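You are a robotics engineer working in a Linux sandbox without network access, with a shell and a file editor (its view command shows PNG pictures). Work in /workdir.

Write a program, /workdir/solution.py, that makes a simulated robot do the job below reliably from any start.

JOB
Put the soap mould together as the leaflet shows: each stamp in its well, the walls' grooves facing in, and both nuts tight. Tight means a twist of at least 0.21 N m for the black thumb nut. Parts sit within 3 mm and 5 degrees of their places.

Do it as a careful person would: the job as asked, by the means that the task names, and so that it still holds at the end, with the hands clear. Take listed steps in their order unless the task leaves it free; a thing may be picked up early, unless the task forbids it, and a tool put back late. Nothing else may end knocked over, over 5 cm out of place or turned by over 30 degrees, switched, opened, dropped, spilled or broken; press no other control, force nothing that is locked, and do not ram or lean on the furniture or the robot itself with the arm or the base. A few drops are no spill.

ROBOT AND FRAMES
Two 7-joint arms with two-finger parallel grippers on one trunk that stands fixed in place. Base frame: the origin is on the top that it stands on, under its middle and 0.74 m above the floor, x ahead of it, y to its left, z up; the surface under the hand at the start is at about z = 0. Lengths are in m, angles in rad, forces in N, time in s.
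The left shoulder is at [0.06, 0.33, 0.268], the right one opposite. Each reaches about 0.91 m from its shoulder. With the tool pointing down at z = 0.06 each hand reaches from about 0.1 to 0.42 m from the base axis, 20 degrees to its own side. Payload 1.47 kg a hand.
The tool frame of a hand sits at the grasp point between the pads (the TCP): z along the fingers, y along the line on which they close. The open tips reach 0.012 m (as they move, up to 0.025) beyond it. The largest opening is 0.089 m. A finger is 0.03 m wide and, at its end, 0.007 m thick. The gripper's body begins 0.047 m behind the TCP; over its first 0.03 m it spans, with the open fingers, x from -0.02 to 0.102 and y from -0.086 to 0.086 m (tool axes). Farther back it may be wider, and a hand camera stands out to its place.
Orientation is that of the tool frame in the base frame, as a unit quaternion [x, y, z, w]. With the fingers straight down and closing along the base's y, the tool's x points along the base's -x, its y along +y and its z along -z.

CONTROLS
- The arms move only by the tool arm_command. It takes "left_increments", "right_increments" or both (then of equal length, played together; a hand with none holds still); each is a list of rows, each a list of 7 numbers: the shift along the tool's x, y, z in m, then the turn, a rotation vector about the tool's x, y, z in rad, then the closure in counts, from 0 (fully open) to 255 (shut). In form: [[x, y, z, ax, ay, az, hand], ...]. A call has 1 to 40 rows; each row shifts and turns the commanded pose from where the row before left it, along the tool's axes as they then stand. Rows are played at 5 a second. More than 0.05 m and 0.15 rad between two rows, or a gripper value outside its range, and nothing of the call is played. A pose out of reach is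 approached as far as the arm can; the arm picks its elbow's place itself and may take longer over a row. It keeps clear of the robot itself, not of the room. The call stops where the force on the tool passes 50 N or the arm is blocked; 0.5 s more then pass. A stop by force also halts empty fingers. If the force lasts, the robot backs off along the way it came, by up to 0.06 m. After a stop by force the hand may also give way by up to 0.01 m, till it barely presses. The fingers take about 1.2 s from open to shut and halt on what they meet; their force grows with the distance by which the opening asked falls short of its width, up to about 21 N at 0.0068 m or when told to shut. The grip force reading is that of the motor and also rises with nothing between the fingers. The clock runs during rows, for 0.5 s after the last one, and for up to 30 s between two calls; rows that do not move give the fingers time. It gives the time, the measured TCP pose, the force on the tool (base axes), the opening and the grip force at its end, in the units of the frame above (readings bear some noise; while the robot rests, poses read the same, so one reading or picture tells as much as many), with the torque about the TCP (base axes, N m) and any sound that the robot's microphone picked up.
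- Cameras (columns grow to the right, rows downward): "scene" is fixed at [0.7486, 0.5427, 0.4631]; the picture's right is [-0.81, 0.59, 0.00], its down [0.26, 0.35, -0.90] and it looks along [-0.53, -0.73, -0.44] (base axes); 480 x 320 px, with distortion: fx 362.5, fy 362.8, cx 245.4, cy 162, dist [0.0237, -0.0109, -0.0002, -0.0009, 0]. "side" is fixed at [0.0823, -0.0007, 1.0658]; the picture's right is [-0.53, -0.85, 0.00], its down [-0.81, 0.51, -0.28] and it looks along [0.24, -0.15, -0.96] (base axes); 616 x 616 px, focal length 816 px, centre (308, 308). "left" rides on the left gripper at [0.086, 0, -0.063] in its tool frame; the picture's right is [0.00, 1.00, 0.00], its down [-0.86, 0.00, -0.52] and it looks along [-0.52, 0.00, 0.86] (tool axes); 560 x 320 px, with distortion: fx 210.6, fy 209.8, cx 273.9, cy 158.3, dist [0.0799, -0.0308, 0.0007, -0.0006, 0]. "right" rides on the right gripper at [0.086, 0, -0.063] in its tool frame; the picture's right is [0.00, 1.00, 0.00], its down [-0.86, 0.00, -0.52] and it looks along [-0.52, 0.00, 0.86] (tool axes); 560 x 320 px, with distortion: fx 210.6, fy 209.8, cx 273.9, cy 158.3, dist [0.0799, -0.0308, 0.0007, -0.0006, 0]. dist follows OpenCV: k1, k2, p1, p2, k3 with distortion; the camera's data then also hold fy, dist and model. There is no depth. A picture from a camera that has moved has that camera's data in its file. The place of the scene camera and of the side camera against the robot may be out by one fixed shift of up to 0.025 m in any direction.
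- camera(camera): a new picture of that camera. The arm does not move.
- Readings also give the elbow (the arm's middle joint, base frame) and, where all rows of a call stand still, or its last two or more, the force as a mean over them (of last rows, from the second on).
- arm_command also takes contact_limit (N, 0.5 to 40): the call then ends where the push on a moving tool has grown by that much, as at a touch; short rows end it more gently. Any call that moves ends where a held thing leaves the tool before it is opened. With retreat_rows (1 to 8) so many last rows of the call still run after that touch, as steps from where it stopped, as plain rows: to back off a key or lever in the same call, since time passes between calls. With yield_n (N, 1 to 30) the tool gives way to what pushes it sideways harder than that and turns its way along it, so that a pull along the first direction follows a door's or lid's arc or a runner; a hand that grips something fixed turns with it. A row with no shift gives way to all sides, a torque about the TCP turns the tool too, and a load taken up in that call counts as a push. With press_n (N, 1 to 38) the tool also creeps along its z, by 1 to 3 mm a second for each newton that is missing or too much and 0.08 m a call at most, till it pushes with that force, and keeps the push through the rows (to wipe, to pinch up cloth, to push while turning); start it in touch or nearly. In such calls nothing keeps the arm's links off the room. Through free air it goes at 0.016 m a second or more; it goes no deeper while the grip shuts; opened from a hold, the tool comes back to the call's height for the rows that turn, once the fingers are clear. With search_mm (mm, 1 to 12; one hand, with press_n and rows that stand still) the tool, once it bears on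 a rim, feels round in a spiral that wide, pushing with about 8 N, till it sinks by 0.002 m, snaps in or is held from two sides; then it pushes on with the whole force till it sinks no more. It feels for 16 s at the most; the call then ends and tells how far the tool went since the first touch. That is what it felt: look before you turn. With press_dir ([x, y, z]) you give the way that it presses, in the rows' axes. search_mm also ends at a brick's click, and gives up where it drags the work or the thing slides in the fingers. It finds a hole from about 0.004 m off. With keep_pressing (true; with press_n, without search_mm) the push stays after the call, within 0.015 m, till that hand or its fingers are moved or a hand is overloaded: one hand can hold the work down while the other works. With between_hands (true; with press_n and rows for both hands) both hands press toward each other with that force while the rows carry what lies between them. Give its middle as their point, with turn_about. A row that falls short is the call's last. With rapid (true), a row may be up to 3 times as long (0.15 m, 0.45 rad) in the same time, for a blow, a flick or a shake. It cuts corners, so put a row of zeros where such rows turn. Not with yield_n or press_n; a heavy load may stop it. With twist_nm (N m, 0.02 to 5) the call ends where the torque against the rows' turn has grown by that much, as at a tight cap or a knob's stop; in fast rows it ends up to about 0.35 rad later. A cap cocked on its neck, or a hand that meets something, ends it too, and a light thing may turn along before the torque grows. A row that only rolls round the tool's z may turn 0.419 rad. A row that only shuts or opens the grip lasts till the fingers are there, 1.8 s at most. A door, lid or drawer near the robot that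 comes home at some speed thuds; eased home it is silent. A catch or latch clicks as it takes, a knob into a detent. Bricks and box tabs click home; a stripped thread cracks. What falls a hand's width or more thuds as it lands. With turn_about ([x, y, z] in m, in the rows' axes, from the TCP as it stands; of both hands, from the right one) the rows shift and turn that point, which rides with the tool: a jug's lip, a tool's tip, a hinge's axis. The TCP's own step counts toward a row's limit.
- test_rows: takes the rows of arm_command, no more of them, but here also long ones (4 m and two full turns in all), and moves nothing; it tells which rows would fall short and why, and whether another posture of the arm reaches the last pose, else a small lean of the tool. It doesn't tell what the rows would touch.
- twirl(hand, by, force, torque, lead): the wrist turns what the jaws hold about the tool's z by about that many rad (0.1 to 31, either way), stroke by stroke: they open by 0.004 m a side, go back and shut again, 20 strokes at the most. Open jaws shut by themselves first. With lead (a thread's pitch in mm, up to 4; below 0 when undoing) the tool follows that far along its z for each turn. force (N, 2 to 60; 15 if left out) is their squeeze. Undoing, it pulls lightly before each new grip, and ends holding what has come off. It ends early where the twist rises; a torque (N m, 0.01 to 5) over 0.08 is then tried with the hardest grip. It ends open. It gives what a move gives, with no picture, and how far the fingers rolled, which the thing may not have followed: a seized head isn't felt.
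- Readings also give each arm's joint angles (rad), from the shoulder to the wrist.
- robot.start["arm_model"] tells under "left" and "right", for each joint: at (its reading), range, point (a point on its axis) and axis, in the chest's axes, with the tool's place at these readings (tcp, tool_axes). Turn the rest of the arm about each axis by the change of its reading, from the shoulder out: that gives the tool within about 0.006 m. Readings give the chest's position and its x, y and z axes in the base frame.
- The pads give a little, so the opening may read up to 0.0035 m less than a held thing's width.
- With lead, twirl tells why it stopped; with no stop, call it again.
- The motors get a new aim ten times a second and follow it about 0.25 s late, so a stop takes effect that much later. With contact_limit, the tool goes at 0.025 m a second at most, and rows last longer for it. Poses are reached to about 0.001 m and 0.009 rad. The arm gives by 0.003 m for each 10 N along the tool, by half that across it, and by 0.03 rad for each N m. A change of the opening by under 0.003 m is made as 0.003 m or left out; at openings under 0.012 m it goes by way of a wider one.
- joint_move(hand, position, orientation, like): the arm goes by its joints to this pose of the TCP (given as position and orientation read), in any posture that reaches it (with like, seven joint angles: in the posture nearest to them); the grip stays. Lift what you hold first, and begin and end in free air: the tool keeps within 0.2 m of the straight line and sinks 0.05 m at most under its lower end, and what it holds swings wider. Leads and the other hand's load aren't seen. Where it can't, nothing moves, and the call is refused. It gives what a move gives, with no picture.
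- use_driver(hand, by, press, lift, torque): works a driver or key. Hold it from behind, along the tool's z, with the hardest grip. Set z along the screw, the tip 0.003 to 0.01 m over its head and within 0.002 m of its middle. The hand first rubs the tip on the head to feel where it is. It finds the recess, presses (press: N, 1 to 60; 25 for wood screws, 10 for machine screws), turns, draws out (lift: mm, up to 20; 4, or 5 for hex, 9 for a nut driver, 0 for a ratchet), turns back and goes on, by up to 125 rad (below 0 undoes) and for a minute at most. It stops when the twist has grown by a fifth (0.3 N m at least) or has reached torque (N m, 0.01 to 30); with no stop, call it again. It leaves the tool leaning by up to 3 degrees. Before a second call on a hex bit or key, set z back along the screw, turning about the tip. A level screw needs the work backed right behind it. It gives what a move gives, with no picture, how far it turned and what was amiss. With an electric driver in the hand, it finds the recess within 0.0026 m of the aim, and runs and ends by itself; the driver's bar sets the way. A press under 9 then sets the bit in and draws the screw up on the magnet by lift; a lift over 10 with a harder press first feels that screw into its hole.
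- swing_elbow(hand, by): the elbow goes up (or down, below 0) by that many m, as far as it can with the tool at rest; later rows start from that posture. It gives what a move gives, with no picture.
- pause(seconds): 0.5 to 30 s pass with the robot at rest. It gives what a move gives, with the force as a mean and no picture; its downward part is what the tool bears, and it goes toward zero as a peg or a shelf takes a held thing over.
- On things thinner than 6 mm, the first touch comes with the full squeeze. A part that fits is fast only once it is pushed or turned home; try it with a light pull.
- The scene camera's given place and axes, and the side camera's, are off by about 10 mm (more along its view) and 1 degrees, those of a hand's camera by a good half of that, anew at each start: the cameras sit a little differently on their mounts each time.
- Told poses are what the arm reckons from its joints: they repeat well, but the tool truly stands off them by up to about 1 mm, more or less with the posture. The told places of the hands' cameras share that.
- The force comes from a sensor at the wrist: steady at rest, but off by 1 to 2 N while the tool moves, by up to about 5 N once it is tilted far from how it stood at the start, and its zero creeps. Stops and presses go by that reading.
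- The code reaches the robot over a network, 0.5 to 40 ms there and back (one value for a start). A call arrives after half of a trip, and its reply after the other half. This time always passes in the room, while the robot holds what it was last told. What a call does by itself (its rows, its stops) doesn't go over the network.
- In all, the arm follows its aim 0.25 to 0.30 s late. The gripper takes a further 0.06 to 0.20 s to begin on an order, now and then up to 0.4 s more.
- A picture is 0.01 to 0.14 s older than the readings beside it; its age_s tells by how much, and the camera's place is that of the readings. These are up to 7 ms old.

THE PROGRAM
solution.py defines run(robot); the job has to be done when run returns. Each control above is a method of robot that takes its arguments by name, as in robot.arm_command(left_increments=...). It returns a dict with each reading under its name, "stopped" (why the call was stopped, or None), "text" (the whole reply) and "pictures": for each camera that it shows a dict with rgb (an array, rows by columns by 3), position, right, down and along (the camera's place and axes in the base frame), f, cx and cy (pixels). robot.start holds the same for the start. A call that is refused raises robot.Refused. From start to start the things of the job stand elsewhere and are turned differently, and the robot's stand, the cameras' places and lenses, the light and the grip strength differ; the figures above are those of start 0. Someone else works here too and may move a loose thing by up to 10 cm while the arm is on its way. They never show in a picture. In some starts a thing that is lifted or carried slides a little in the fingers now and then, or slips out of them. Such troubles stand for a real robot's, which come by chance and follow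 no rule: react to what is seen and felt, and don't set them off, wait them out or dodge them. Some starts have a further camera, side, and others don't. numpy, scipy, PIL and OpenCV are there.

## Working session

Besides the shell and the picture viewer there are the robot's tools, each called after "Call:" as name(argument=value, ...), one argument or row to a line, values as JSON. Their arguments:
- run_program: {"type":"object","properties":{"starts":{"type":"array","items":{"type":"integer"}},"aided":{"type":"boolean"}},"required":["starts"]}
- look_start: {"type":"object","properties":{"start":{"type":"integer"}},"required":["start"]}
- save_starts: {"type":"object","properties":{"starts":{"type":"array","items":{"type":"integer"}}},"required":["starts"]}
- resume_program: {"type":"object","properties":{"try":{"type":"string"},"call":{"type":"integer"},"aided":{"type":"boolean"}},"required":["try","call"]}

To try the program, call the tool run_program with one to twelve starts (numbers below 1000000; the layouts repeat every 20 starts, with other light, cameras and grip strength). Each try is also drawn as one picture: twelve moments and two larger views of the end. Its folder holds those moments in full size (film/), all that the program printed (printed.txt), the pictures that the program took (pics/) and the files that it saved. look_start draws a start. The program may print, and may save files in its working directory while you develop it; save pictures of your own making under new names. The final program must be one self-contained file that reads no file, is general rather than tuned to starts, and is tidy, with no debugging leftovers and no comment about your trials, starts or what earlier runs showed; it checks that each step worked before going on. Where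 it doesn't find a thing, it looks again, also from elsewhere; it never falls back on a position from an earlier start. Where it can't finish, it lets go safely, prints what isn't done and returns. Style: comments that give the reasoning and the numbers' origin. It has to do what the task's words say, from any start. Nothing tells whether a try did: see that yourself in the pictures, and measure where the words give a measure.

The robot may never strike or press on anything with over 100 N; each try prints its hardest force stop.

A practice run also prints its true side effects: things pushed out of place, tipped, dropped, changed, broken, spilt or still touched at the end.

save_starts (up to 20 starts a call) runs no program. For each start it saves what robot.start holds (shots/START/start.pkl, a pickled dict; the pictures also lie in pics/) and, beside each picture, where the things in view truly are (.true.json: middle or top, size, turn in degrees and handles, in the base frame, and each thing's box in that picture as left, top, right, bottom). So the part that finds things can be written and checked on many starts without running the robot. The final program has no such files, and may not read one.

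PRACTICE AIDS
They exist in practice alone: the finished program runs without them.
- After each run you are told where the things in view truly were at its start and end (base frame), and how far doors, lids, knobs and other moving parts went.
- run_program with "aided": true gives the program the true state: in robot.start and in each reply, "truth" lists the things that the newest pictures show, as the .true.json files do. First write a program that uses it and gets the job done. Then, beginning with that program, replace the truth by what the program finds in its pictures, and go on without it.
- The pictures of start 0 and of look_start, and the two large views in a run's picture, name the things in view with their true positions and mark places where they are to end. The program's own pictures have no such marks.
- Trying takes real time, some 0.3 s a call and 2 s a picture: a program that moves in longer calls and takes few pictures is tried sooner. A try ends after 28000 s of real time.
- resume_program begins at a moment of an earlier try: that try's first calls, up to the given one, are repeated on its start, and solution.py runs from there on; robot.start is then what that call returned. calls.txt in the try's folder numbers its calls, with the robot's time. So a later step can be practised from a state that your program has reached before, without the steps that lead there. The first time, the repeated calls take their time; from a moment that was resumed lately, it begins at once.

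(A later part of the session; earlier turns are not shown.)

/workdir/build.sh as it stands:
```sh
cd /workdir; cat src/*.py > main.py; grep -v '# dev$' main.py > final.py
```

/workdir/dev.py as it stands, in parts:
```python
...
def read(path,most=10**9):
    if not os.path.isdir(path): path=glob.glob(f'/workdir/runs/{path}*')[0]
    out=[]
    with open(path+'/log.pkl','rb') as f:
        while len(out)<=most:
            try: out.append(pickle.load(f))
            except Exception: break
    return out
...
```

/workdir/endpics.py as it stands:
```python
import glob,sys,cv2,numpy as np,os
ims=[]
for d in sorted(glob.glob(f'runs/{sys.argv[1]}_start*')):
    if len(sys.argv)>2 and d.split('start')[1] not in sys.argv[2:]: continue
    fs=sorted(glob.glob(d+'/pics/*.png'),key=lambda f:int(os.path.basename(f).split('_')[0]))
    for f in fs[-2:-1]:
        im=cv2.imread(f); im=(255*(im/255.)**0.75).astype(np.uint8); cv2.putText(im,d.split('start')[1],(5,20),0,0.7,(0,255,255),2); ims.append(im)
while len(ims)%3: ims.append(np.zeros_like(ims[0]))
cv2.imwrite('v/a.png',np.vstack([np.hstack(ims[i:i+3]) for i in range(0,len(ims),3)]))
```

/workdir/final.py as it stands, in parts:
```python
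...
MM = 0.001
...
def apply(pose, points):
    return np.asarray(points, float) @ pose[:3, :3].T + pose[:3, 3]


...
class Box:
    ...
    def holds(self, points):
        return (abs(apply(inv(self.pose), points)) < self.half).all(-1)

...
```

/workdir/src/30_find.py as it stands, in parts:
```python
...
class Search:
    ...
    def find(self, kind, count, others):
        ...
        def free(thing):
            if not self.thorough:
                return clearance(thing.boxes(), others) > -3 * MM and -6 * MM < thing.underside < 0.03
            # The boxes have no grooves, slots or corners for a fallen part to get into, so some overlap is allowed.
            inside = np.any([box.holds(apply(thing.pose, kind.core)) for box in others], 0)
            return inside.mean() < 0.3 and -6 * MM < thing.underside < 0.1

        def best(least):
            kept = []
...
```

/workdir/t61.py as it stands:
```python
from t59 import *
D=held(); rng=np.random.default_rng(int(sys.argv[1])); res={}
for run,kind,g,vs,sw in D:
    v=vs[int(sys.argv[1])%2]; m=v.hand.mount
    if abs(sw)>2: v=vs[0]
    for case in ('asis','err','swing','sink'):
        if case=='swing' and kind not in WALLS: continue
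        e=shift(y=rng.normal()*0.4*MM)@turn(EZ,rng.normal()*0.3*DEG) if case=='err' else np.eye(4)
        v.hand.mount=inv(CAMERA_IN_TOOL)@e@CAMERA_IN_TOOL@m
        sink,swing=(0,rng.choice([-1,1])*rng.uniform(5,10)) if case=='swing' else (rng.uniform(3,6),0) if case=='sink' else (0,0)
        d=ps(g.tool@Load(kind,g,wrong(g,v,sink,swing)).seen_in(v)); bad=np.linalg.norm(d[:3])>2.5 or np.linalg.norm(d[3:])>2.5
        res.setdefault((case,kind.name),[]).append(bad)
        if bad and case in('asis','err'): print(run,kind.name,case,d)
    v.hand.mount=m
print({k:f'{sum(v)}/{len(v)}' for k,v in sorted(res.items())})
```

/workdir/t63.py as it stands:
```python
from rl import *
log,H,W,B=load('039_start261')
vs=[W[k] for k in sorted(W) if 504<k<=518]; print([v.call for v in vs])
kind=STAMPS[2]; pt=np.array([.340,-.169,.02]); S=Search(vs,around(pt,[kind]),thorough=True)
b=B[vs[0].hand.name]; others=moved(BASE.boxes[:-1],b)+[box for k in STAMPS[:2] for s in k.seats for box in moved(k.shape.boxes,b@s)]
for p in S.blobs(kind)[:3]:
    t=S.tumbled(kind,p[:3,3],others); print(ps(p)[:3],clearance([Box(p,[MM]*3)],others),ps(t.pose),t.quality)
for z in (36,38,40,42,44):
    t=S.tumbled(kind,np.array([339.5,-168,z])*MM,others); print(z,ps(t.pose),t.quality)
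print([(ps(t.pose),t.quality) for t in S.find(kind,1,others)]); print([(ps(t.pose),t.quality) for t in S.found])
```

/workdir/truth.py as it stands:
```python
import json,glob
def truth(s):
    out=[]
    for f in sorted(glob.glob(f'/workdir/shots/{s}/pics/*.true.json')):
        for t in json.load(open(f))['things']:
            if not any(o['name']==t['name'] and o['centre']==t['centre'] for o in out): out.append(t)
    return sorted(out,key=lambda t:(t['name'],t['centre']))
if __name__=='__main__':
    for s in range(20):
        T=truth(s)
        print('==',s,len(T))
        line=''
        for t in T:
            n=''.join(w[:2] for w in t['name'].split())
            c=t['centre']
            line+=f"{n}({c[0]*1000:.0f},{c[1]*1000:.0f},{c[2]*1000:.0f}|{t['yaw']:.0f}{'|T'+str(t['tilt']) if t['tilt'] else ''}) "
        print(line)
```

```bash
cd /workdir && export OMP_NUM_THREADS=1 OPENBLAS_NUM_THREADS=1; python - <<'E'
p='src/30_find.py'
s=open(p).read()
old='''            # The boxes have no grooves, slots or corners for a fallen part to get into, so some overlap is allowed.
            inside = np.any([box.holds(apply(thing.pose, kind.core)) for box in others], 0)
'''
new='''            # The boxes have no grooves, slots or corners for a fallen part to get into, so some overlap is
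            # allowed. Its height may be misjudged by 3 mm as well.
            points = apply(thing.pose, kind.core * [1, 1, 1 - 6 * MM / kind.height])
            inside = np.any([box.holds(points) for box in others], 0)
'''
assert old in s
open(p,'w').write(s.replace(old,new))
E
sh build.sh; python t63.py | tail -2 | cut -c1-200; (time timeout 500 python t61.py 2) 2>&1 | tail -12; awk 'length>120' final.py | wc -l; diff final_030.py final.py
```

```text
[(array([ 338.36, -167.52,   32.74,   -1.18,    0.28,  135.48]), np.float64(0.9191857309983851))]
[(array([ 338.36, -167.52,   32.74,   -1.18,    0.28,  135.48]), np.float64(0.9191857309983851)), (array([ 341.36, -167.88,   50.3 ,   16.25,   13.14,   88.55]), np.float64(0.2557853214006227)), (arra
258 cross divider asis [-0.01  0.   -9.86  0.    0.    0.  ]
{('asis', 'clamp bar'): '0/10', ('asis', 'cross divider'): '1/19', ('asis', 'long divider'): '0/13', ('asis', 'long wall'): '0/23', ('asis', 'short wall'): '0/20', ('err', 'clamp bar'): '0/10', ('err', 'cross divider'): '0/19', ('err', 'long divider'): '0/13', ('err', 'long wall'): '0/23', ('err', 'short wall'): '0/20', ('sink', 'clamp bar'): '1/10', ('sink', 'cross divider'): '14/19', ('sink', 'long divider'): '8/13', ('sink', 'long wall'): '1/23', ('sink', 'short wall'): '2/20', ('swing', 'long wall'): '3/23', ('swing', 'short wall'): '0/20'}

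real	1m8.330s
user	1m7.993s
sys	0m0.308s
0
411c411,412
< KINDS = STAMPS + [LONG_WALL, SHORT_WALL, LONG_DIVIDER, CROSS_DIVIDER, BAR, NUT]     # in the leaflet's order
---
> WALLS = [LONG_WALL, SHORT_WALL]
> KINDS = STAMPS + WALLS + [LONG_DIVIDER, CROSS_DIVIDER, BAR, NUT]     # in the leaflet's order
634c635
< PLAIN = 0.016                           # a motif's lines are over 3 % darker even if blurred, grain about 1 %
---
> PLAIN = 0.2         # views from all round correlate by 0.3 to 0.9 on a motif, by up to 0.17 on a plain face
766,768c767,770
< def relief(views, stamp):
<     """How deep the fine dark lines on a stamp's upper face are in the best view, as a share of its brightness."""
<     x, y = np.meshgrid(*[np.arange(-14, 14.1, 0.5) * MM] * 2)
---
> def motif(views, stamp):
>     """How well the fine dark lines on a stamp's upper face correlate from view to view. In one view,
>     grain or the hand's shadow may look like such lines, but they do not stay in place."""
>     x, y = np.meshgrid(*[np.arange(-17, 17.1, 0.5) * MM] * 2)
770,771c772,773
<     grid, inner = np.float32(apply(pose, np.stack([x, y, 0 * x + 6.5 * MM], -1))), np.hypot(x, y) < 10 * MM
<     depths = []
---
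>     grid, inner = np.float32(apply(pose, np.stack([x, y, 0 * x + 6.5 * MM], -1))), np.hypot(x, y) < 12 * MM
>     patterns = []
774,779c776,784
<         if seen.all() and unit(view.pose[:3, 3] - stamp.place) @ pose[:3, 2] > 0.5:
<             # Petals are outlined by lines under 6 mm wide; the edges of shadows leave no trace in this.
<             lines = cv2.morphologyEx(cv2.GaussianBlur(np.log(image.mean(-1) + 5), (0, 0), 1.8), cv2.MORPH_BLACKHAT,
<                                      cv2.getStructuringElement(cv2.MORPH_ELLIPSE, (13, 13)))
<             depths.append(np.percentile(lines[inner], 96))
<     return max(depths, default=np.inf)
---
>         if seen[inner].all() and unit(view.pose[:3, 3] - stamp.place) @ pose[:3, 2] > 0.5:
>             # Petals are outlined by lines under 4 mm wide; the edges of shadows leave no trace in this.
>             lines = cv2.morphologyEx(cv2.GaussianBlur(np.log(image.mean(-1) + 5), (0, 0), 1.4), cv2.MORPH_BLACKHAT,
>                                      cv2.getStructuringElement(cv2.MORPH_ELLIPSE, (9, 9)))[inner]
>             # A pattern fainter than one grey level in 400 counts for less.
>             patterns.append((lines - lines.mean()) / np.hypot(lines.std(), 1 / 400))
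>     # A shadow may hide the motif and a single pair may agree by chance, so the better two fifths of the pairs count.
>     pairs = sorted(np.mean(first * second) for first, second in itertools.combinations(patterns, 2)) or [0]
>     return np.mean(pairs[3 * len(pairs) // 5:])
802c807
<     return SURE if kind in (LONG_WALL, SHORT_WALL) else PLAUSIBLE
---
>     return SURE if kind in WALLS else PLAUSIBLE
962,963c967,970
<             # The boxes have no grooves, slots or corners for a fallen part to get into, so some overlap is allowed.
<             inside = np.any([box.holds(apply(thing.pose, kind.core)) for box in others], 0)
---
>             # The boxes have no grooves, slots or corners for a fallen part to get into, so some overlap is
>             # allowed. Its height may be misjudged by 3 mm as well.
>             points = apply(thing.pose, kind.core * [1, 1, 1 - 6 * MM / kind.height])
>             inside = np.any([box.holds(points) for box in others], 0)
1008a1016,1017
> # The spread of a part between the pads. Across them it is what the calibration leaves of the camera's error.
> HELD = [0.2 * MM, 0.6 * MM, 0.2 * MM, 0.1 * DEG, 0.1 * DEG, 0.5 * DEG]
1044c1053,1054
<         it is taken to have done the least that explains the picture. A disc's swing does no harm.
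---
>         it is taken to have done the least that explains the picture. Only a wall shows its swing
>         clearly; another part that has swung too far for its seat is put down and taken anew.
1058c1068
<             fits = [fit([view], self.kind.shape, start @ slid(*guess), [0.2 * MM] * 3 + [0.1 * DEG] * 3, (4, 3, 2, 1.5),
---
>             fits = [fit([view], self.kind.shape, start @ slid(*guess), HELD, (4, 3, 2, 1.5),
1065c1075,1077
<         swung = still if self.kind.round else best([[0], (1, -2, 4, 7), (3, -3, 6, -6, 9, -9, 12, -12)], [1, 1.5, 2])
---
>         swung = still
>         if self.kind in WALLS:
>             swung = best([[0], (1, -2, 4, 7), (3, -3, 6, -6, 9, -9, 12, -12)], [1, 1.5, 2])
1727c1739,1740
<         """Turns a stamp's pose so that its z is on the side of the motif, as far as that can be seen."""
---
>         """Turns a stamp's pose so that its z is on the side of the motif. One that leans steeply shows
>         its face to too few views; it is told once it lies flat."""
1729c1742,1743
<             plain = relief(views, thing) < PLAIN and relief(self.circle(views[0].hand, thing.place), thing) < PLAIN
---
>             plain = (thing.tilt < 35 * DEG and motif(views, thing) < PLAIN
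>                      and motif(views + self.circle(views[0].hand, thing.place), thing) < PLAIN)
```

```bash
cd /workdir && export OMP_NUM_THREADS=1 OPENBLAS_NUM_THREADS=1; timeout 200 python mock.py 7 2>&1 | tail -2 | cut -c1-150; grep -c "dev" final.py; grep -n "dev" final.py | head; cp final.py solution.py; cp final.py final_040.py; rm -rf src_040; cp -r src src_040; python -c "import solution"
```

```text
The mould is together and both nuts are tight.
7 calls 815 bad [] 19 s
0
```

Call:
run_program(
  starts=[280,281,282,283,284,285,287,289,292,294,295,297],
)

```text
start 280: the program ran to its end; ended at 1509 s after 786 calls; force stops 0; side effects: none; picture: runs/040_start280/film.png
truly, at the start (base frame, m): soap mould base middle [0.367, -0.155, 0.047], turned -88.0 degrees; long wall middle [0.239, 0.149, 0.028], turned 90.0 degrees; short wall middle [0.395, 0.213, 0.028], turned 90.0 degrees; cross divider middle [0.447, 0.216, 0.028], turned -90.0 degrees; long wall middle [0.291, 0.149, 0.028], turned 90.0 degrees; short wall middle [0.395, 0.085, 0.028], turned 90.0 degrees; cross divider middle [0.447, 0.082, 0.028], turned -90.0 degrees; long divider middle [0.343, 0.149, 0.028], turned -90.0 degrees; lavender stamp middle [0.223, -0.318, 0.007], turned -157.0 degrees; lavender stamp middle [0.233, -0.383, 0.015], turned -149.0 degrees; pine stamp middle [0.398, -0.376, 0.015], turned 177.0 degrees; pine stamp middle [0.399, -0.434, 0.015], turned -176.0 degrees; honey stamp middle [0.451, -0.366, 0.015], turned -90.0 degrees; honey stamp middle [0.451, -0.436, 0.015], turned -90.0 degrees; clamp bar middle [0.37, -0.499, 0.022], turned -4.0 degrees; black thumb nut middle [0.335, -0.578, 0.009], turned 124.0 degrees
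truly, at the end (base frame, m): soap mould base middle [0.367, -0.155, 0.047], turned -88.0 degrees; long wall middle [0.424, -0.153, 0.053], turned 92.0 degrees; short wall middle [0.363, -0.06, 0.053], turned -178.0 degrees; cross divider middle [0.366, -0.124, 0.053], turned 2.0 degrees; long wall middle [0.31, -0.158, 0.053], turned -88.0 degrees; short wall middle [0.371, -0.251, 0.053], turned 2.0 degrees; cross divider middle [0.368, -0.186, 0.053], turned 2.0 degrees; long divider middle [0.367, -0.155, 0.053], turned -87.0 degrees; lavender stamp middle [0.392, -0.093, 0.035], turned 10.0 degrees; lavender stamp middle [0.337, -0.094, 0.035], turned -177.0 degrees; pine stamp middle [0.34, -0.157, 0.035], turned 164.0 degrees; pine stamp middle [0.394, -0.155, 0.035], turned -129.0 degrees; honey stamp middle [0.396, -0.217, 0.035], turned -118.0 degrees; honey stamp middle [0.342, -0.218, 0.035], turned -43.0 degrees; clamp bar middle [0.367, -0.155, 0.079], turned 92.0 degrees; black thumb nut middle [0.372, -0.287, 0.094], turned -175.0 degrees
The mould is together and both nuts are tight.

start 281: the program ran to its end; ended at 1670 s after 896 calls; force stops 0; side effects: none; picture: runs/040_start281/film.png
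truly, at the start (base frame, m): soap mould base middle [0.309, -0.107, 0.047], turned -88.0 degrees; long wall middle [0.188, 0.201, 0.028], turned 88.0 degrees; short wall middle [0.347, 0.259, 0.028], turned 88.0 degrees; cross divider middle [0.399, 0.26, 0.028], turned -92.0 degrees; long wall middle [0.24, 0.199, 0.028], turned 88.0 degrees; short wall middle [0.342, 0.131, 0.028], turned 88.0 degrees; cross divider middle [0.394, 0.126, 0.028], turned -92.0 degrees; long divider middle [0.292, 0.197, 0.028], turned -92.0 degrees; lavender stamp middle [0.228, -0.552, 0.007], turned 70.0 degrees; lavender stamp middle [0.257, -0.386, 0.015], turned -90.0 degrees; pine stamp middle [0.329, -0.316, 0.015], turned -90.0 degrees; pine stamp middle [0.344, -0.371, 0.015], turned -179.0 degrees; honey stamp middle [0.401, -0.316, 0.015], turned -90.0 degrees; honey stamp middle [0.401, -0.386, 0.015], turned -90.0 degrees; clamp bar middle [0.301, -0.465, 0.022], turned 0.0 degrees; black thumb nut middle [0.217, -0.324, 0.017], turned 47.0 degrees
truly, at the end (base frame, m): soap mould base middle [0.309, -0.107, 0.047], turned -88.0 degrees; long wall middle [0.252, -0.11, 0.053], turned -88.0 degrees; short wall middle [0.313, -0.203, 0.053], turned 3.0 degrees; cross divider middle [0.311, -0.138, 0.053], turned 3.0 degrees; long wall middle [0.366, -0.104, 0.053], turned 92.0 degrees; short wall middle [0.305, -0.011, 0.053], turned -177.0 degrees; cross divider middle [0.308, -0.076, 0.053], turned 3.0 degrees; long divider middle [0.309, -0.107, 0.053], turned -88.0 degrees; lavender stamp middle [0.333, -0.043, 0.035], turned 177.0 degrees; lavender stamp middle [0.279, -0.046, 0.035], turned 136.0 degrees; pine stamp middle [0.282, -0.107, 0.035], turned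 2.0 degrees; pine stamp middle [0.335, -0.106, 0.035], turned -135.0 degrees; honey stamp middle [0.339, -0.168, 0.035], turned -103.0 degrees; honey stamp middle [0.285, -0.17, 0.035], turned -42.0 degrees; clamp bar middle [0.309, -0.106, 0.079], turned 92.0 degrees; black thumb nut middle [0.315, -0.239, 0.093], turned 75.0 degrees
Trying again: the lavender stamp is no longer where it was.
Trying again: the cross divider slipped out of the fingers.
The mould is together and both nuts are tight.

start 282: the program ran to its end; ended at 1675 s after 908 calls; force stops 0; side effects: none; picture: runs/040_start282/film.png
truly, at the start (base frame, m): soap mould base middle [0.31, -0.096, 0.047], turned -9.0 degrees; long wall middle [0.217, 0.195, 0.028], turned 89.0 degrees; short wall middle [0.374, 0.256, 0.028], turned 89.0 degrees; cross divider middle [0.426, 0.258, 0.028], turned -91.0 degrees; long wall middle [0.29, 0.154, 0.028], turned 91.0 degrees; short wall middle [0.402, 0.185, 0.028], turned -89.0 degrees; cross divider middle [0.423, 0.124, 0.028], turned -91.0 degrees; long divider middle [0.321, 0.193, 0.028], turned -91.0 degrees; lavender stamp middle [0.283, -0.293, 0.015], turned 87.0 degrees; lavender stamp middle [0.307, -0.386, 0.015], turned -90.0 degrees; pine stamp middle [0.507, -0.38, 0.013], turned -180.0 degrees; pine stamp middle [0.379, -0.386, 0.015], turned -90.0 degrees; honey stamp middle [0.423, -0.279, 0.013], turned 60.0 degrees; honey stamp middle [0.429, -0.38, 0.015], turned -173.0 degrees; clamp bar middle [0.35, -0.449, 0.022], turned 0.0 degrees; black thumb nut middle [0.211, -0.263, 0.009], turned 98.0 degrees
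truly, at the end (base frame, m): soap mould base middle [0.31, -0.096, 0.047], turned -9.0 degrees; long wall middle [0.319, -0.04, 0.053], turned 170.0 degrees; short wall middle [0.404, -0.112, 0.053], turned 81.0 degrees; cross divider middle [0.34, -0.101, 0.053], turned -99.0 degrees; long wall middle [0.3, -0.152, 0.053], turned -9.0 degrees; short wall middle [0.215, -0.08, 0.053], turned -99.0 degrees; cross divider middle [0.279, -0.091, 0.053], turned -99.0 degrees; long divider middle [0.309, -0.096, 0.053], turned -9.0 degrees; lavender stamp middle [0.244, -0.113, 0.035], turned 108.0 degrees; lavender stamp middle [0.253, -0.06, 0.035], turned 20.0 degrees; pine stamp middle [0.315, -0.07, 0.035], turned -132.0 degrees; pine stamp middle [0.305, -0.123, 0.035], turned -40.0 degrees; honey stamp middle [0.376, -0.08, 0.035], turned -169.0 degrees; honey stamp middle [0.367, -0.133, 0.035], turned 114.0 degrees; clamp bar middle [0.31, -0.096, 0.079], turned -9.0 degrees; black thumb nut middle [0.44, -0.118, 0.094], turned -120.0 degrees
Trying again: the lavender stamp is no longer where it was.
Trying again: the honey stamp slipped out of the fingers.
The mould is together and both nuts are tight.

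start 283: the program ran to its end; ended at 1525 s after 812 calls; force stops 0; side effects: none; picture: runs/040_start283/film.png
truly, at the start (base frame, m): soap mould base middle [0.314, 0.044, 0.047], turned -95.0 degrees; long wall middle [0.18, 0.345, 0.028], turned 90.0 degrees; short wall middle [0.437, 0.488, 0.02], turned -55.0 degrees; cross divider middle [0.388, 0.412, 0.028], turned -90.0 degrees; long wall middle [0.232, 0.345, 0.028], turned 90.0 degrees; short wall middle [0.336, 0.281, 0.028], turned 90.0 degrees; cross divider middle [0.388, 0.278, 0.028], turned -90.0 degrees; long divider middle [0.284, 0.345, 0.028], turned -90.0 degrees; lavender stamp middle [0.32, -0.245, 0.015], turned -132.0 degrees; lavender stamp middle [0.173, -0.368, 0.007], turned -129.0 degrees; pine stamp middle [0.346, -0.151, 0.015], turned -150.0 degrees; pine stamp middle [0.154, -0.237, 0.015], turned 99.0 degrees; honey stamp middle [0.419, -0.152, 0.015], turned 57.0 degrees; honey stamp middle [0.416, -0.239, 0.015], turned 169.0 degrees; clamp bar middle [0.3, -0.299, 0.022], turned 0.0 degrees; black thumb nut middle [0.286, -0.374, 0.009], turned 26.0 degrees
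truly, at the end (base frame, m): soap mould base middle [0.314, 0.044, 0.047], turned -95.0 degrees; long wall middle [0.371, 0.04, 0.053], turned 85.0 degrees; short wall middle [0.307, -0.052, 0.053], turned -5.0 degrees; cross divider middle [0.316, 0.075, 0.053], turned 175.0 degrees; long wall middle [0.257, 0.049, 0.053], turned -95.0 degrees; short wall middle [0.322, 0.14, 0.053], turned 175.0 degrees; cross divider middle [0.312, 0.014, 0.053], turned -5.0 degrees; long divider middle [0.314, 0.044, 0.053], turned 85.0 degrees; lavender stamp middle [0.292, 0.108, 0.035], turned -61.0 degrees; lavender stamp middle [0.346, 0.103, 0.035], turned -44.0 degrees; pine stamp middle [0.287, 0.047, 0.035], turned 176.0 degrees; pine stamp middle [0.341, 0.042, 0.035], turned 95.0 degrees; honey stamp middle [0.335, -0.019, 0.035], turned 128.0 degrees; honey stamp middle [0.282, -0.015, 0.035], turned 179.0 degrees; clamp bar middle [0.314, 0.045, 0.079], turned 86.0 degrees; black thumb nut middle [0.324, 0.176, 0.094], turned 129.0 degrees
The mould is together and both nuts are tight.

start 284: the program ran to its end; ended at 1569 s after 828 calls; force stops 0; side effects: none; picture: runs/040_start284/film.png
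truly, at the start (base frame, m): soap mould base middle [0.358, -0.105, 0.047], turned -91.0 degrees; long wall middle [0.23, 0.195, 0.028], turned 90.0 degrees; short wall middle [0.386, 0.259, 0.028], turned 90.0 degrees; cross divider middle [0.438, 0.262, 0.028], turned -90.0 degrees; long wall middle [0.282, 0.195, 0.028], turned 90.0 degrees; short wall middle [0.386, 0.131, 0.028], turned 90.0 degrees; cross divider middle [0.438, 0.128, 0.028], turned -90.0 degrees; long divider middle [0.334, 0.195, 0.028], turned -90.0 degrees; lavender stamp middle [0.257, -0.33, 0.015], turned 115.0 degrees; lavender stamp middle [0.321, -0.339, 0.015], turned -161.0 degrees; pine stamp middle [0.379, -0.316, 0.015], turned -90.0 degrees; pine stamp middle [0.379, -0.386, 0.015], turned -90.0 degrees; honey stamp middle [0.436, -0.328, 0.015], turned -126.0 degrees; honey stamp middle [0.451, -0.386, 0.015], turned -90.0 degrees; clamp bar middle [0.259, -0.456, 0.02], turned -4.0 degrees; black thumb nut middle [0.221, -0.269, 0.009], turned 65.0 degrees
truly, at the end (base frame, m): soap mould base middle [0.358, -0.106, 0.047], turned -91.0 degrees; long wall middle [0.415, -0.107, 0.053], turned 89.0 degrees; short wall middle [0.359, -0.01, 0.053], turned 179.0 degrees; cross divider middle [0.358, -0.075, 0.053], turned -1.0 degrees; long wall middle [0.3, -0.105, 0.053], turned -91.0 degrees; short wall middle [0.356, -0.202, 0.053], turned -1.0 degrees; cross divider middle [0.356, -0.137, 0.053], turned -1.0 degrees; long divider middle [0.357, -0.106, 0.053], turned -91.0 degrees; lavender stamp middle [0.385, -0.044, 0.035], turned 159.0 degrees; lavender stamp middle [0.331, -0.043, 0.035], turned -27.0 degrees; pine stamp middle [0.331, -0.105, 0.035], turned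 -16.0 degrees; pine stamp middle [0.385, -0.105, 0.035], turned -46.0 degrees; honey stamp middle [0.33, -0.167, 0.035], turned -53.0 degrees; honey stamp middle [0.385, -0.168, 0.035], turned -136.0 degrees; clamp bar middle [0.357, -0.105, 0.079], turned 89.0 degrees; black thumb nut middle [0.356, -0.237, 0.094], turned -170.0 degrees
The mould is together and both nuts are tight.

start 285: the program ran to its end; ended at 1493 s after 804 calls; force stops 0; side effects: none; picture: runs/040_start285/film.png
truly, at the start (base frame, m): soap mould base middle [0.355, -0.01, 0.047], turned -90.0 degrees; long wall middle [0.23, 0.295, 0.028], turned 90.0 degrees; short wall middle [0.386, 0.359, 0.028], turned 90.0 degrees; cross divider middle [0.438, 0.362, 0.028], turned -90.0 degrees; long wall middle [0.282, 0.295, 0.028], turned 90.0 degrees; short wall middle [0.386, 0.231, 0.028], turned 90.0 degrees; cross divider middle [0.438, 0.228, 0.028], turned -90.0 degrees; long divider middle [0.334, 0.295, 0.028], turned -90.0 degrees; lavender stamp middle [0.229, -0.228, 0.015], turned 149.0 degrees; lavender stamp middle [0.209, -0.422, 0.007], turned -128.0 degrees; pine stamp middle [0.456, -0.205, 0.015], turned -18.0 degrees; pine stamp middle [0.379, -0.286, 0.015], turned -90.0 degrees; honey stamp middle [0.507, -0.296, 0.013], turned -8.0 degrees; honey stamp middle [0.451, -0.286, 0.015], turned -90.0 degrees; clamp bar middle [0.35, -0.349, 0.022], turned 0.0 degrees; black thumb nut middle [0.208, -0.167, 0.009], turned 4.0 degrees
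truly, at the end (base frame, m): soap mould base middle [0.355, -0.01, 0.047], turned -90.0 degrees; long wall middle [0.298, -0.01, 0.053], turned -90.0 degrees; short wall middle [0.355, -0.106, 0.053], turned 0.0 degrees; cross divider middle [0.355, 0.021, 0.053], turned -180.0 degrees; long wall middle [0.412, -0.01, 0.053], turned 90.0 degrees; short wall middle [0.355, 0.086, 0.053], turned 180.0 degrees; cross divider middle [0.355, -0.041, 0.053], turned 0.0 degrees; long divider middle [0.355, -0.01, 0.053], turned -90.0 degrees; lavender stamp middle [0.328, 0.053, 0.035], turned 59.0 degrees; lavender stamp middle [0.382, 0.052, 0.035], turned -22.0 degrees; pine stamp middle [0.327, -0.01, 0.035], turned -18.0 degrees; pine stamp middle [0.382, -0.01, 0.035], turned -60.0 degrees; honey stamp middle [0.382, -0.072, 0.035], turned -56.0 degrees; honey stamp middle [0.328, -0.072, 0.035], turned -45.0 degrees; clamp bar middle [0.355, -0.01, 0.079], turned 90.0 degrees; black thumb nut middle [0.355, -0.142, 0.093], turned -58.0 degrees
The mould is together and both nuts are tight.

start 287: the program ran to its end; ended at 1830 s after 821 calls; force stops 0; side effects: none; picture: runs/040_start287/film.png
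truly, at the start (base frame, m): soap mould base middle [0.323, -0.114, 0.047], turned 12.0 degrees; long wall middle [0.23, 0.195, 0.028], turned 90.0 degrees; short wall middle [0.386, 0.259, 0.028], turned 90.0 degrees; cross divider middle [0.438, 0.262, 0.028], turned -90.0 degrees; long wall middle [0.282, 0.195, 0.028], turned 90.0 degrees; short wall middle [0.333, 0.028, 0.005], turned -159.0 degrees; cross divider middle [0.438, 0.128, 0.028], turned -90.0 degrees; long divider middle [0.334, 0.195, 0.028], turned -90.0 degrees; lavender stamp middle [0.306, -0.393, 0.015], turned -91.0 degrees; lavender stamp middle [0.359, -0.261, 0.007], turned -164.0 degrees; pine stamp middle [0.379, -0.316, 0.015], turned -90.0 degrees; pine stamp middle [0.379, -0.386, 0.015], turned -90.0 degrees; honey stamp middle [0.454, -0.299, 0.015], turned 106.0 degrees; honey stamp middle [0.451, -0.386, 0.015], turned -90.0 degrees; clamp bar middle [0.35, -0.449, 0.022], turned 0.0 degrees; black thumb nut middle [0.255, -0.264, 0.015], turned 173.0 degrees
truly, at the end (base frame, m): soap mould base middle [0.323, -0.114, 0.047], turned 12.0 degrees; long wall middle [0.312, -0.058, 0.053], turned -168.0 degrees; short wall middle [0.417, -0.094, 0.053], turned 102.0 degrees; cross divider middle [0.354, -0.107, 0.053], turned -78.0 degrees; long wall middle [0.335, -0.17, 0.053], turned 12.0 degrees; short wall middle [0.229, -0.134, 0.053], turned 102.0 degrees; cross divider middle [0.293, -0.12, 0.053], turned -78.0 degrees; long divider middle [0.324, -0.114, 0.053], turned 12.0 degrees; lavender stamp middle [0.378, -0.074, 0.035], turned -94.0 degrees; lavender stamp middle [0.389, -0.127, 0.035], turned 73.0 degrees; pine stamp middle [0.329, -0.141, 0.035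], turned -33.0 degrees; pine stamp middle [0.317, -0.087, 0.035], turned -48.0 degrees; honey stamp middle [0.257, -0.099, 0.035], turned 103.0 degrees; honey stamp middle [0.268, -0.153, 0.035], turned -48.0 degrees; clamp bar middle [0.324, -0.114, 0.079], turned 12.0 degrees; black thumb nut middle [0.452, -0.086, 0.094], turned -101.0 degrees
The mould is together and both nuts are tight.

start 289: the program ran to its end; ended at 1557 s after 839 calls; force stops 0; side effects: none; picture: runs/040_start289/film.png
truly, at the start (base frame, m): soap mould base middle [0.355, -0.01, 0.047], turned -90.0 degrees; long wall middle [0.23, 0.295, 0.028], turned 90.0 degrees; short wall middle [0.386, 0.359, 0.028], turned 90.0 degrees; cross divider middle [0.438, 0.362, 0.028], turned -90.0 degrees; long wall middle [0.282, 0.295, 0.028], turned 90.0 degrees; short wall middle [0.214, 0.183, 0.028], turned -1.0 degrees; cross divider middle [0.438, 0.228, 0.028], turned -90.0 degrees; long divider middle [0.334, 0.295, 0.028], turned -90.0 degrees; lavender stamp middle [0.25, -0.435, 0.007], turned 91.0 degrees; lavender stamp middle [0.325, -0.445, 0.007], turned -89.0 degrees; pine stamp middle [0.191, -0.238, 0.012], turned 1.0 degrees; pine stamp middle [0.395, -0.268, 0.015], turned 96.0 degrees; honey stamp middle [0.513, -0.295, 0.012], turned -118.0 degrees; honey stamp middle [0.451, -0.286, 0.015], turned -90.0 degrees; clamp bar middle [0.35, -0.349, 0.022], turned 0.0 degrees; black thumb nut middle [0.23, -0.171, 0.009], turned 65.0 degrees
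truly, at the end (base frame, m): soap mould base middle [0.355, -0.01, 0.047], turned -90.0 degrees; long wall middle [0.298, -0.01, 0.053], turned -90.0 degrees; short wall middle [0.355, 0.086, 0.053], turned 180.0 degrees; cross divider middle [0.355, -0.041, 0.053], turned 180.0 degrees; long wall middle [0.412, -0.01, 0.053], turned 90.0 degrees; short wall middle [0.355, -0.106, 0.053], turned 0.0 degrees; cross divider middle [0.355, 0.021, 0.053], turned 0.0 degrees; long divider middle [0.355, -0.01, 0.053], turned -90.0 degrees; lavender stamp middle [0.383, 0.052, 0.035], turned 166.0 degrees; lavender stamp middle [0.328, 0.053, 0.035], turned 76.0 degrees; pine stamp middle [0.382, -0.01, 0.035], turned 105.0 degrees; pine stamp middle [0.328, -0.009, 0.035], turned 126.0 degrees; honey stamp middle [0.383, -0.072, 0.035], turned -161.0 degrees; honey stamp middle [0.328, -0.072, 0.035], turned -45.0 degrees; clamp bar middle [0.355, -0.009, 0.079], turned 90.0 degrees; black thumb nut middle [0.355, -0.142, 0.094], turned 22.0 degrees
The mould is together and both nuts are tight.

start 292: the program ran to its end; ended at 1512 s after 815 calls; force stops 0; side effects: none; picture: runs/040_start292/film.png
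truly, at the start (base frame, m): soap mould base middle [0.305, -0.06, 0.047], turned -90.0 degrees; long wall middle [0.18, 0.245, 0.028], turned 90.0 degrees; short wall middle [0.439, 0.335, 0.02], turned 87.0 degrees; cross divider middle [0.388, 0.312, 0.028], turned -90.0 degrees; long wall middle [0.232, 0.245, 0.028], turned 90.0 degrees; short wall middle [0.336, 0.181, 0.028], turned 90.0 degrees; cross divider middle [0.388, 0.178, 0.028], turned -90.0 degrees; long divider middle [0.284, 0.245, 0.028], turned -90.0 degrees; lavender stamp middle [0.251, -0.48, 0.007], turned 146.0 degrees; lavender stamp middle [0.269, -0.312, 0.015], turned 150.0 degrees; pine stamp middle [0.329, -0.266, 0.015], turned -90.0 degrees; pine stamp middle [0.347, -0.345, 0.015], turned 171.0 degrees; honey stamp middle [0.401, -0.266, 0.015], turned -90.0 degrees; honey stamp middle [0.419, -0.349, 0.015], turned -162.0 degrees; clamp bar middle [0.3, -0.399, 0.022], turned 0.0 degrees; black thumb nut middle [0.166, -0.256, 0.017], turned -26.0 degrees
truly, at the end (base frame, m): soap mould base middle [0.305, -0.06, 0.047], turned -90.0 degrees; long wall middle [0.248, -0.059, 0.053], turned -90.0 degrees; short wall middle [0.305, -0.156, 0.053], turned 0.0 degrees; cross divider middle [0.305, -0.029, 0.053], turned -180.0 degrees; long wall middle [0.362, -0.06, 0.053], turned 90.0 degrees; short wall middle [0.304, 0.036, 0.053], turned -180.0 degrees; cross divider middle [0.305, -0.09, 0.053], turned 0.0 degrees; long divider middle [0.305, -0.06, 0.053], turned -90.0 degrees; lavender stamp middle [0.332, 0.002, 0.035], turned -124.0 degrees; lavender stamp middle [0.277, 0.002, 0.035], turned 105.0 degrees; pine stamp middle [0.332, -0.059, 0.035], turned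 -30.0 degrees; pine stamp middle [0.278, -0.06, 0.035], turned -84.0 degrees; honey stamp middle [0.278, -0.121, 0.035], turned -67.0 degrees; honey stamp middle [0.332, -0.122, 0.035], turned -147.0 degrees; clamp bar middle [0.305, -0.059, 0.079], turned 90.0 degrees; black thumb nut middle [0.305, -0.192, 0.094], turned 22.0 degrees
The mould is together and both nuts are tight.

start 294: the program ran to its end; ended at 1521 s after 794 calls; force stops 0; side effects: none; picture: runs/040_start294/film.png
truly, at the start (base frame, m): soap mould base middle [0.337, -0.185, 0.047], turned 179.0 degrees; long wall middle [0.263, 0.074, 0.028], turned 179.0 degrees; short wall middle [0.467, 0.276, 0.028], turned 99.0 degrees; cross divider middle [0.438, 0.262, 0.028], turned -90.0 degrees; long wall middle [0.282, 0.195, 0.028], turned 90.0 degrees; short wall middle [0.386, 0.131, 0.028], turned 90.0 degrees; cross divider middle [0.438, 0.128, 0.028], turned -90.0 degrees; long divider middle [0.334, 0.195, 0.028], turned -90.0 degrees; lavender stamp middle [0.307, -0.316, 0.015], turned -90.0 degrees; lavender stamp middle [0.292, -0.382, 0.015], turned 89.0 degrees; pine stamp middle [0.379, -0.316, 0.015], turned -90.0 degrees; pine stamp middle [0.379, -0.386, 0.015], turned -90.0 degrees; honey stamp middle [0.512, -0.36, 0.012], turned 90.0 degrees; honey stamp middle [0.433, -0.4, 0.015], turned -152.0 degrees; clamp bar middle [0.263, -0.48, 0.013], turned -3.0 degrees; black thumb nut middle [0.235, -0.316, 0.017], turned -90.0 degrees
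truly, at the end (base frame, m): soap mould base middle [0.337, -0.185, 0.047], turned 179.0 degrees; long wall middle [0.339, -0.128, 0.053], turned 179.0 degrees; short wall middle [0.434, -0.187, 0.053], turned 89.0 degrees; cross divider middle [0.307, -0.186, 0.053], turned -91.0 degrees; long wall middle [0.337, -0.242, 0.053], turned -1.0 degrees; short wall middle [0.241, -0.184, 0.053], turned -91.0 degrees; cross divider middle [0.369, -0.186, 0.053], turned -91.0 degrees; long divider middle [0.338, -0.185, 0.053], turned -1.0 degrees; lavender stamp middle [0.276, -0.157, 0.035], turned -136.0 degrees; lavender stamp middle [0.275, -0.21, 0.035], turned 88.0 degrees; pine stamp middle [0.337, -0.212, 0.035], turned -46.0 degrees; pine stamp middle [0.338, -0.158, 0.035], turned -46.0 degrees; honey stamp middle [0.399, -0.213, 0.035], turned 42.0 degrees; honey stamp middle [0.4, -0.159, 0.035], turned -169.0 degrees; clamp bar middle [0.337, -0.185, 0.079], turned -1.0 degrees; black thumb nut middle [0.469, -0.187, 0.093], turned -20.0 degrees
The mould is together and both nuts are tight.

start 295: the program ran to its end; ended at 2027 s after 1060 calls; force stops 0; side effects: none; picture: runs/040_start295/film.png
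truly, at the start (base frame, m): soap mould base middle [0.328, -0.01, 0.047], turned -13.0 degrees; long wall middle [0.23, 0.295, 0.028], turned 90.0 degrees; short wall middle [0.386, 0.359, 0.028], turned 90.0 degrees; cross divider middle [0.438, 0.362, 0.028], turned -90.0 degrees; long wall middle [0.282, 0.295, 0.028], turned 90.0 degrees; short wall middle [0.468, 0.343, 0.028], turned 98.0 degrees; cross divider middle [0.438, 0.228, 0.028], turned -90.0 degrees; long divider middle [0.334, 0.295, 0.028], turned -90.0 degrees; lavender stamp middle [0.334, -0.438, 0.007], turned 137.0 degrees; lavender stamp middle [0.309, -0.221, 0.015], turned 60.0 degrees; pine stamp middle [0.379, -0.193, 0.015], turned 107.0 degrees; pine stamp middle [0.379, -0.286, 0.015], turned -90.0 degrees; honey stamp middle [0.514, -0.29, 0.012], turned -178.0 degrees; honey stamp middle [0.451, -0.286, 0.015], turned -90.0 degrees; clamp bar middle [0.35, -0.349, 0.022], turned 0.0 degrees; black thumb nut middle [0.253, -0.437, 0.009], turned -44.0 degrees
truly, at the end (base frame, m): soap mould base middle [0.328, -0.01, 0.047], turned -13.0 degrees; long wall middle [0.316, -0.066, 0.053], turned -13.0 degrees; short wall middle [0.234, 0.01, 0.053], turned -103.0 degrees; cross divider middle [0.298, -0.004, 0.053], turned 78.0 degrees; long wall middle [0.341, 0.046, 0.053], turned 167.0 degrees; short wall middle [0.422, -0.031, 0.053], turned 77.0 degrees; cross divider middle [0.359, -0.017, 0.053], turned -102.0 degrees; long divider middle [0.328, -0.011, 0.053], turned -12.0 degrees; lavender stamp middle [0.273, 0.029, 0.035], turned -86.0 degrees; lavender stamp middle [0.261, -0.022, 0.035], turned 63.0 degrees; pine stamp middle [0.322, -0.037, 0.035], turned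 125.0 degrees; pine stamp middle [0.334, 0.016, 0.035], turned -57.0 degrees; honey stamp middle [0.382, -0.05, 0.035], turned -19.0 degrees; honey stamp middle [0.394, 0.002, 0.035], turned -73.0 degrees; clamp bar middle [0.328, -0.01, 0.079], turned -13.0 degrees; black thumb nut middle [0.199, 0.019, 0.094], turned 67.0 degrees
Trying again: the honey stamp does not sit right.
Trying again: the honey stamp is no longer where it was.
Trying again: the right hand has no way to [ 0.38 -0.04  0.16].
Trying again: the right hand has no way to [ 0.39 -0.26  0.16].
Trying again: the right hand has no way to [ 0.39 -0.26  0.16].
Trying again: the right hand has no way to [ 0.39 -0.26  0.16].
Trying again: the right hand has no way to [ 0.39 -0.26  0.16].
Trying again: the right hand has no way to [ 0.39 -0.26  0.16].
The mould is together and both nuts are tight.

start 297: the program ran to its end; ended at 1454 s after 782 calls; force stops 0; side effects: none; picture: runs/040_start297/film.png
truly, at the start (base frame, m): soap mould base middle [0.346, -0.139, 0.047], turned 179.0 degrees; long wall middle [0.23, 0.195, 0.028], turned 90.0 degrees; short wall middle [0.386, 0.259, 0.028], turned 90.0 degrees; cross divider middle [0.438, 0.262, 0.028], turned -90.0 degrees; long wall middle [0.26, 0.144, 0.028], turned 85.0 degrees; short wall middle [0.464, 0.225, 0.028], turned -97.0 degrees; cross divider middle [0.438, 0.128, 0.028], turned -90.0 degrees; long divider middle [0.334, 0.195, 0.028], turned -90.0 degrees; lavender stamp middle [0.219, -0.396, 0.015], turned -77.0 degrees; lavender stamp middle [0.213, -0.525, 0.007], turned -122.0 degrees; pine stamp middle [0.379, -0.316, 0.015], turned -90.0 degrees; pine stamp middle [0.379, -0.386, 0.015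], turned -90.0 degrees; honey stamp middle [0.513, -0.388, 0.012], turned 59.0 degrees; honey stamp middle [0.451, -0.386, 0.015], turned -90.0 degrees; clamp bar middle [0.35, -0.449, 0.022], turned 0.0 degrees; black thumb nut middle [0.338, -0.261, 0.009], turned -136.0 degrees
truly, at the end (base frame, m): soap mould base middle [0.346, -0.139, 0.047], turned 179.0 degrees; long wall middle [0.347, -0.082, 0.053], turned 179.0 degrees; short wall middle [0.442, -0.141, 0.053], turned 89.0 degrees; cross divider middle [0.315, -0.139, 0.053], turned -91.0 degrees; long wall middle [0.345, -0.196, 0.053], turned -1.0 degrees; short wall middle [0.25, -0.137, 0.053], turned -91.0 degrees; cross divider middle [0.377, -0.14, 0.053], turned -91.0 degrees; long divider middle [0.346, -0.139, 0.053], turned -1.0 degrees; lavender stamp middle [0.284, -0.111, 0.035], turned -48.0 degrees; lavender stamp middle [0.284, -0.164, 0.035], turned -33.0 degrees; pine stamp middle [0.346, -0.166, 0.035], turned -61.0 degrees; pine stamp middle [0.347, -0.113, 0.035], turned -31.0 degrees; honey stamp middle [0.408, -0.167, 0.035], turned 22.0 degrees; honey stamp middle [0.409, -0.113, 0.035], turned -61.0 degrees; clamp bar middle [0.347, -0.139, 0.079], turned -1.0 degrees; black thumb nut middle [0.214, -0.137, 0.093], turned 29.0 degrees
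The mould is together and both nuts are tight.
```

```bash
cd /workdir; python endpics.py 040; ls runs/040_start295; grep -n "" runs/040_start295/calls.txt | sed -n 1,3p | cut -c1-200
```

```text
calls.txt
film
film.png
pics
printed.txt
solution.py
1:1 3.1 s joint_move
2:2 6.1 s joint_move
3:3 8.1 s joint_move
```

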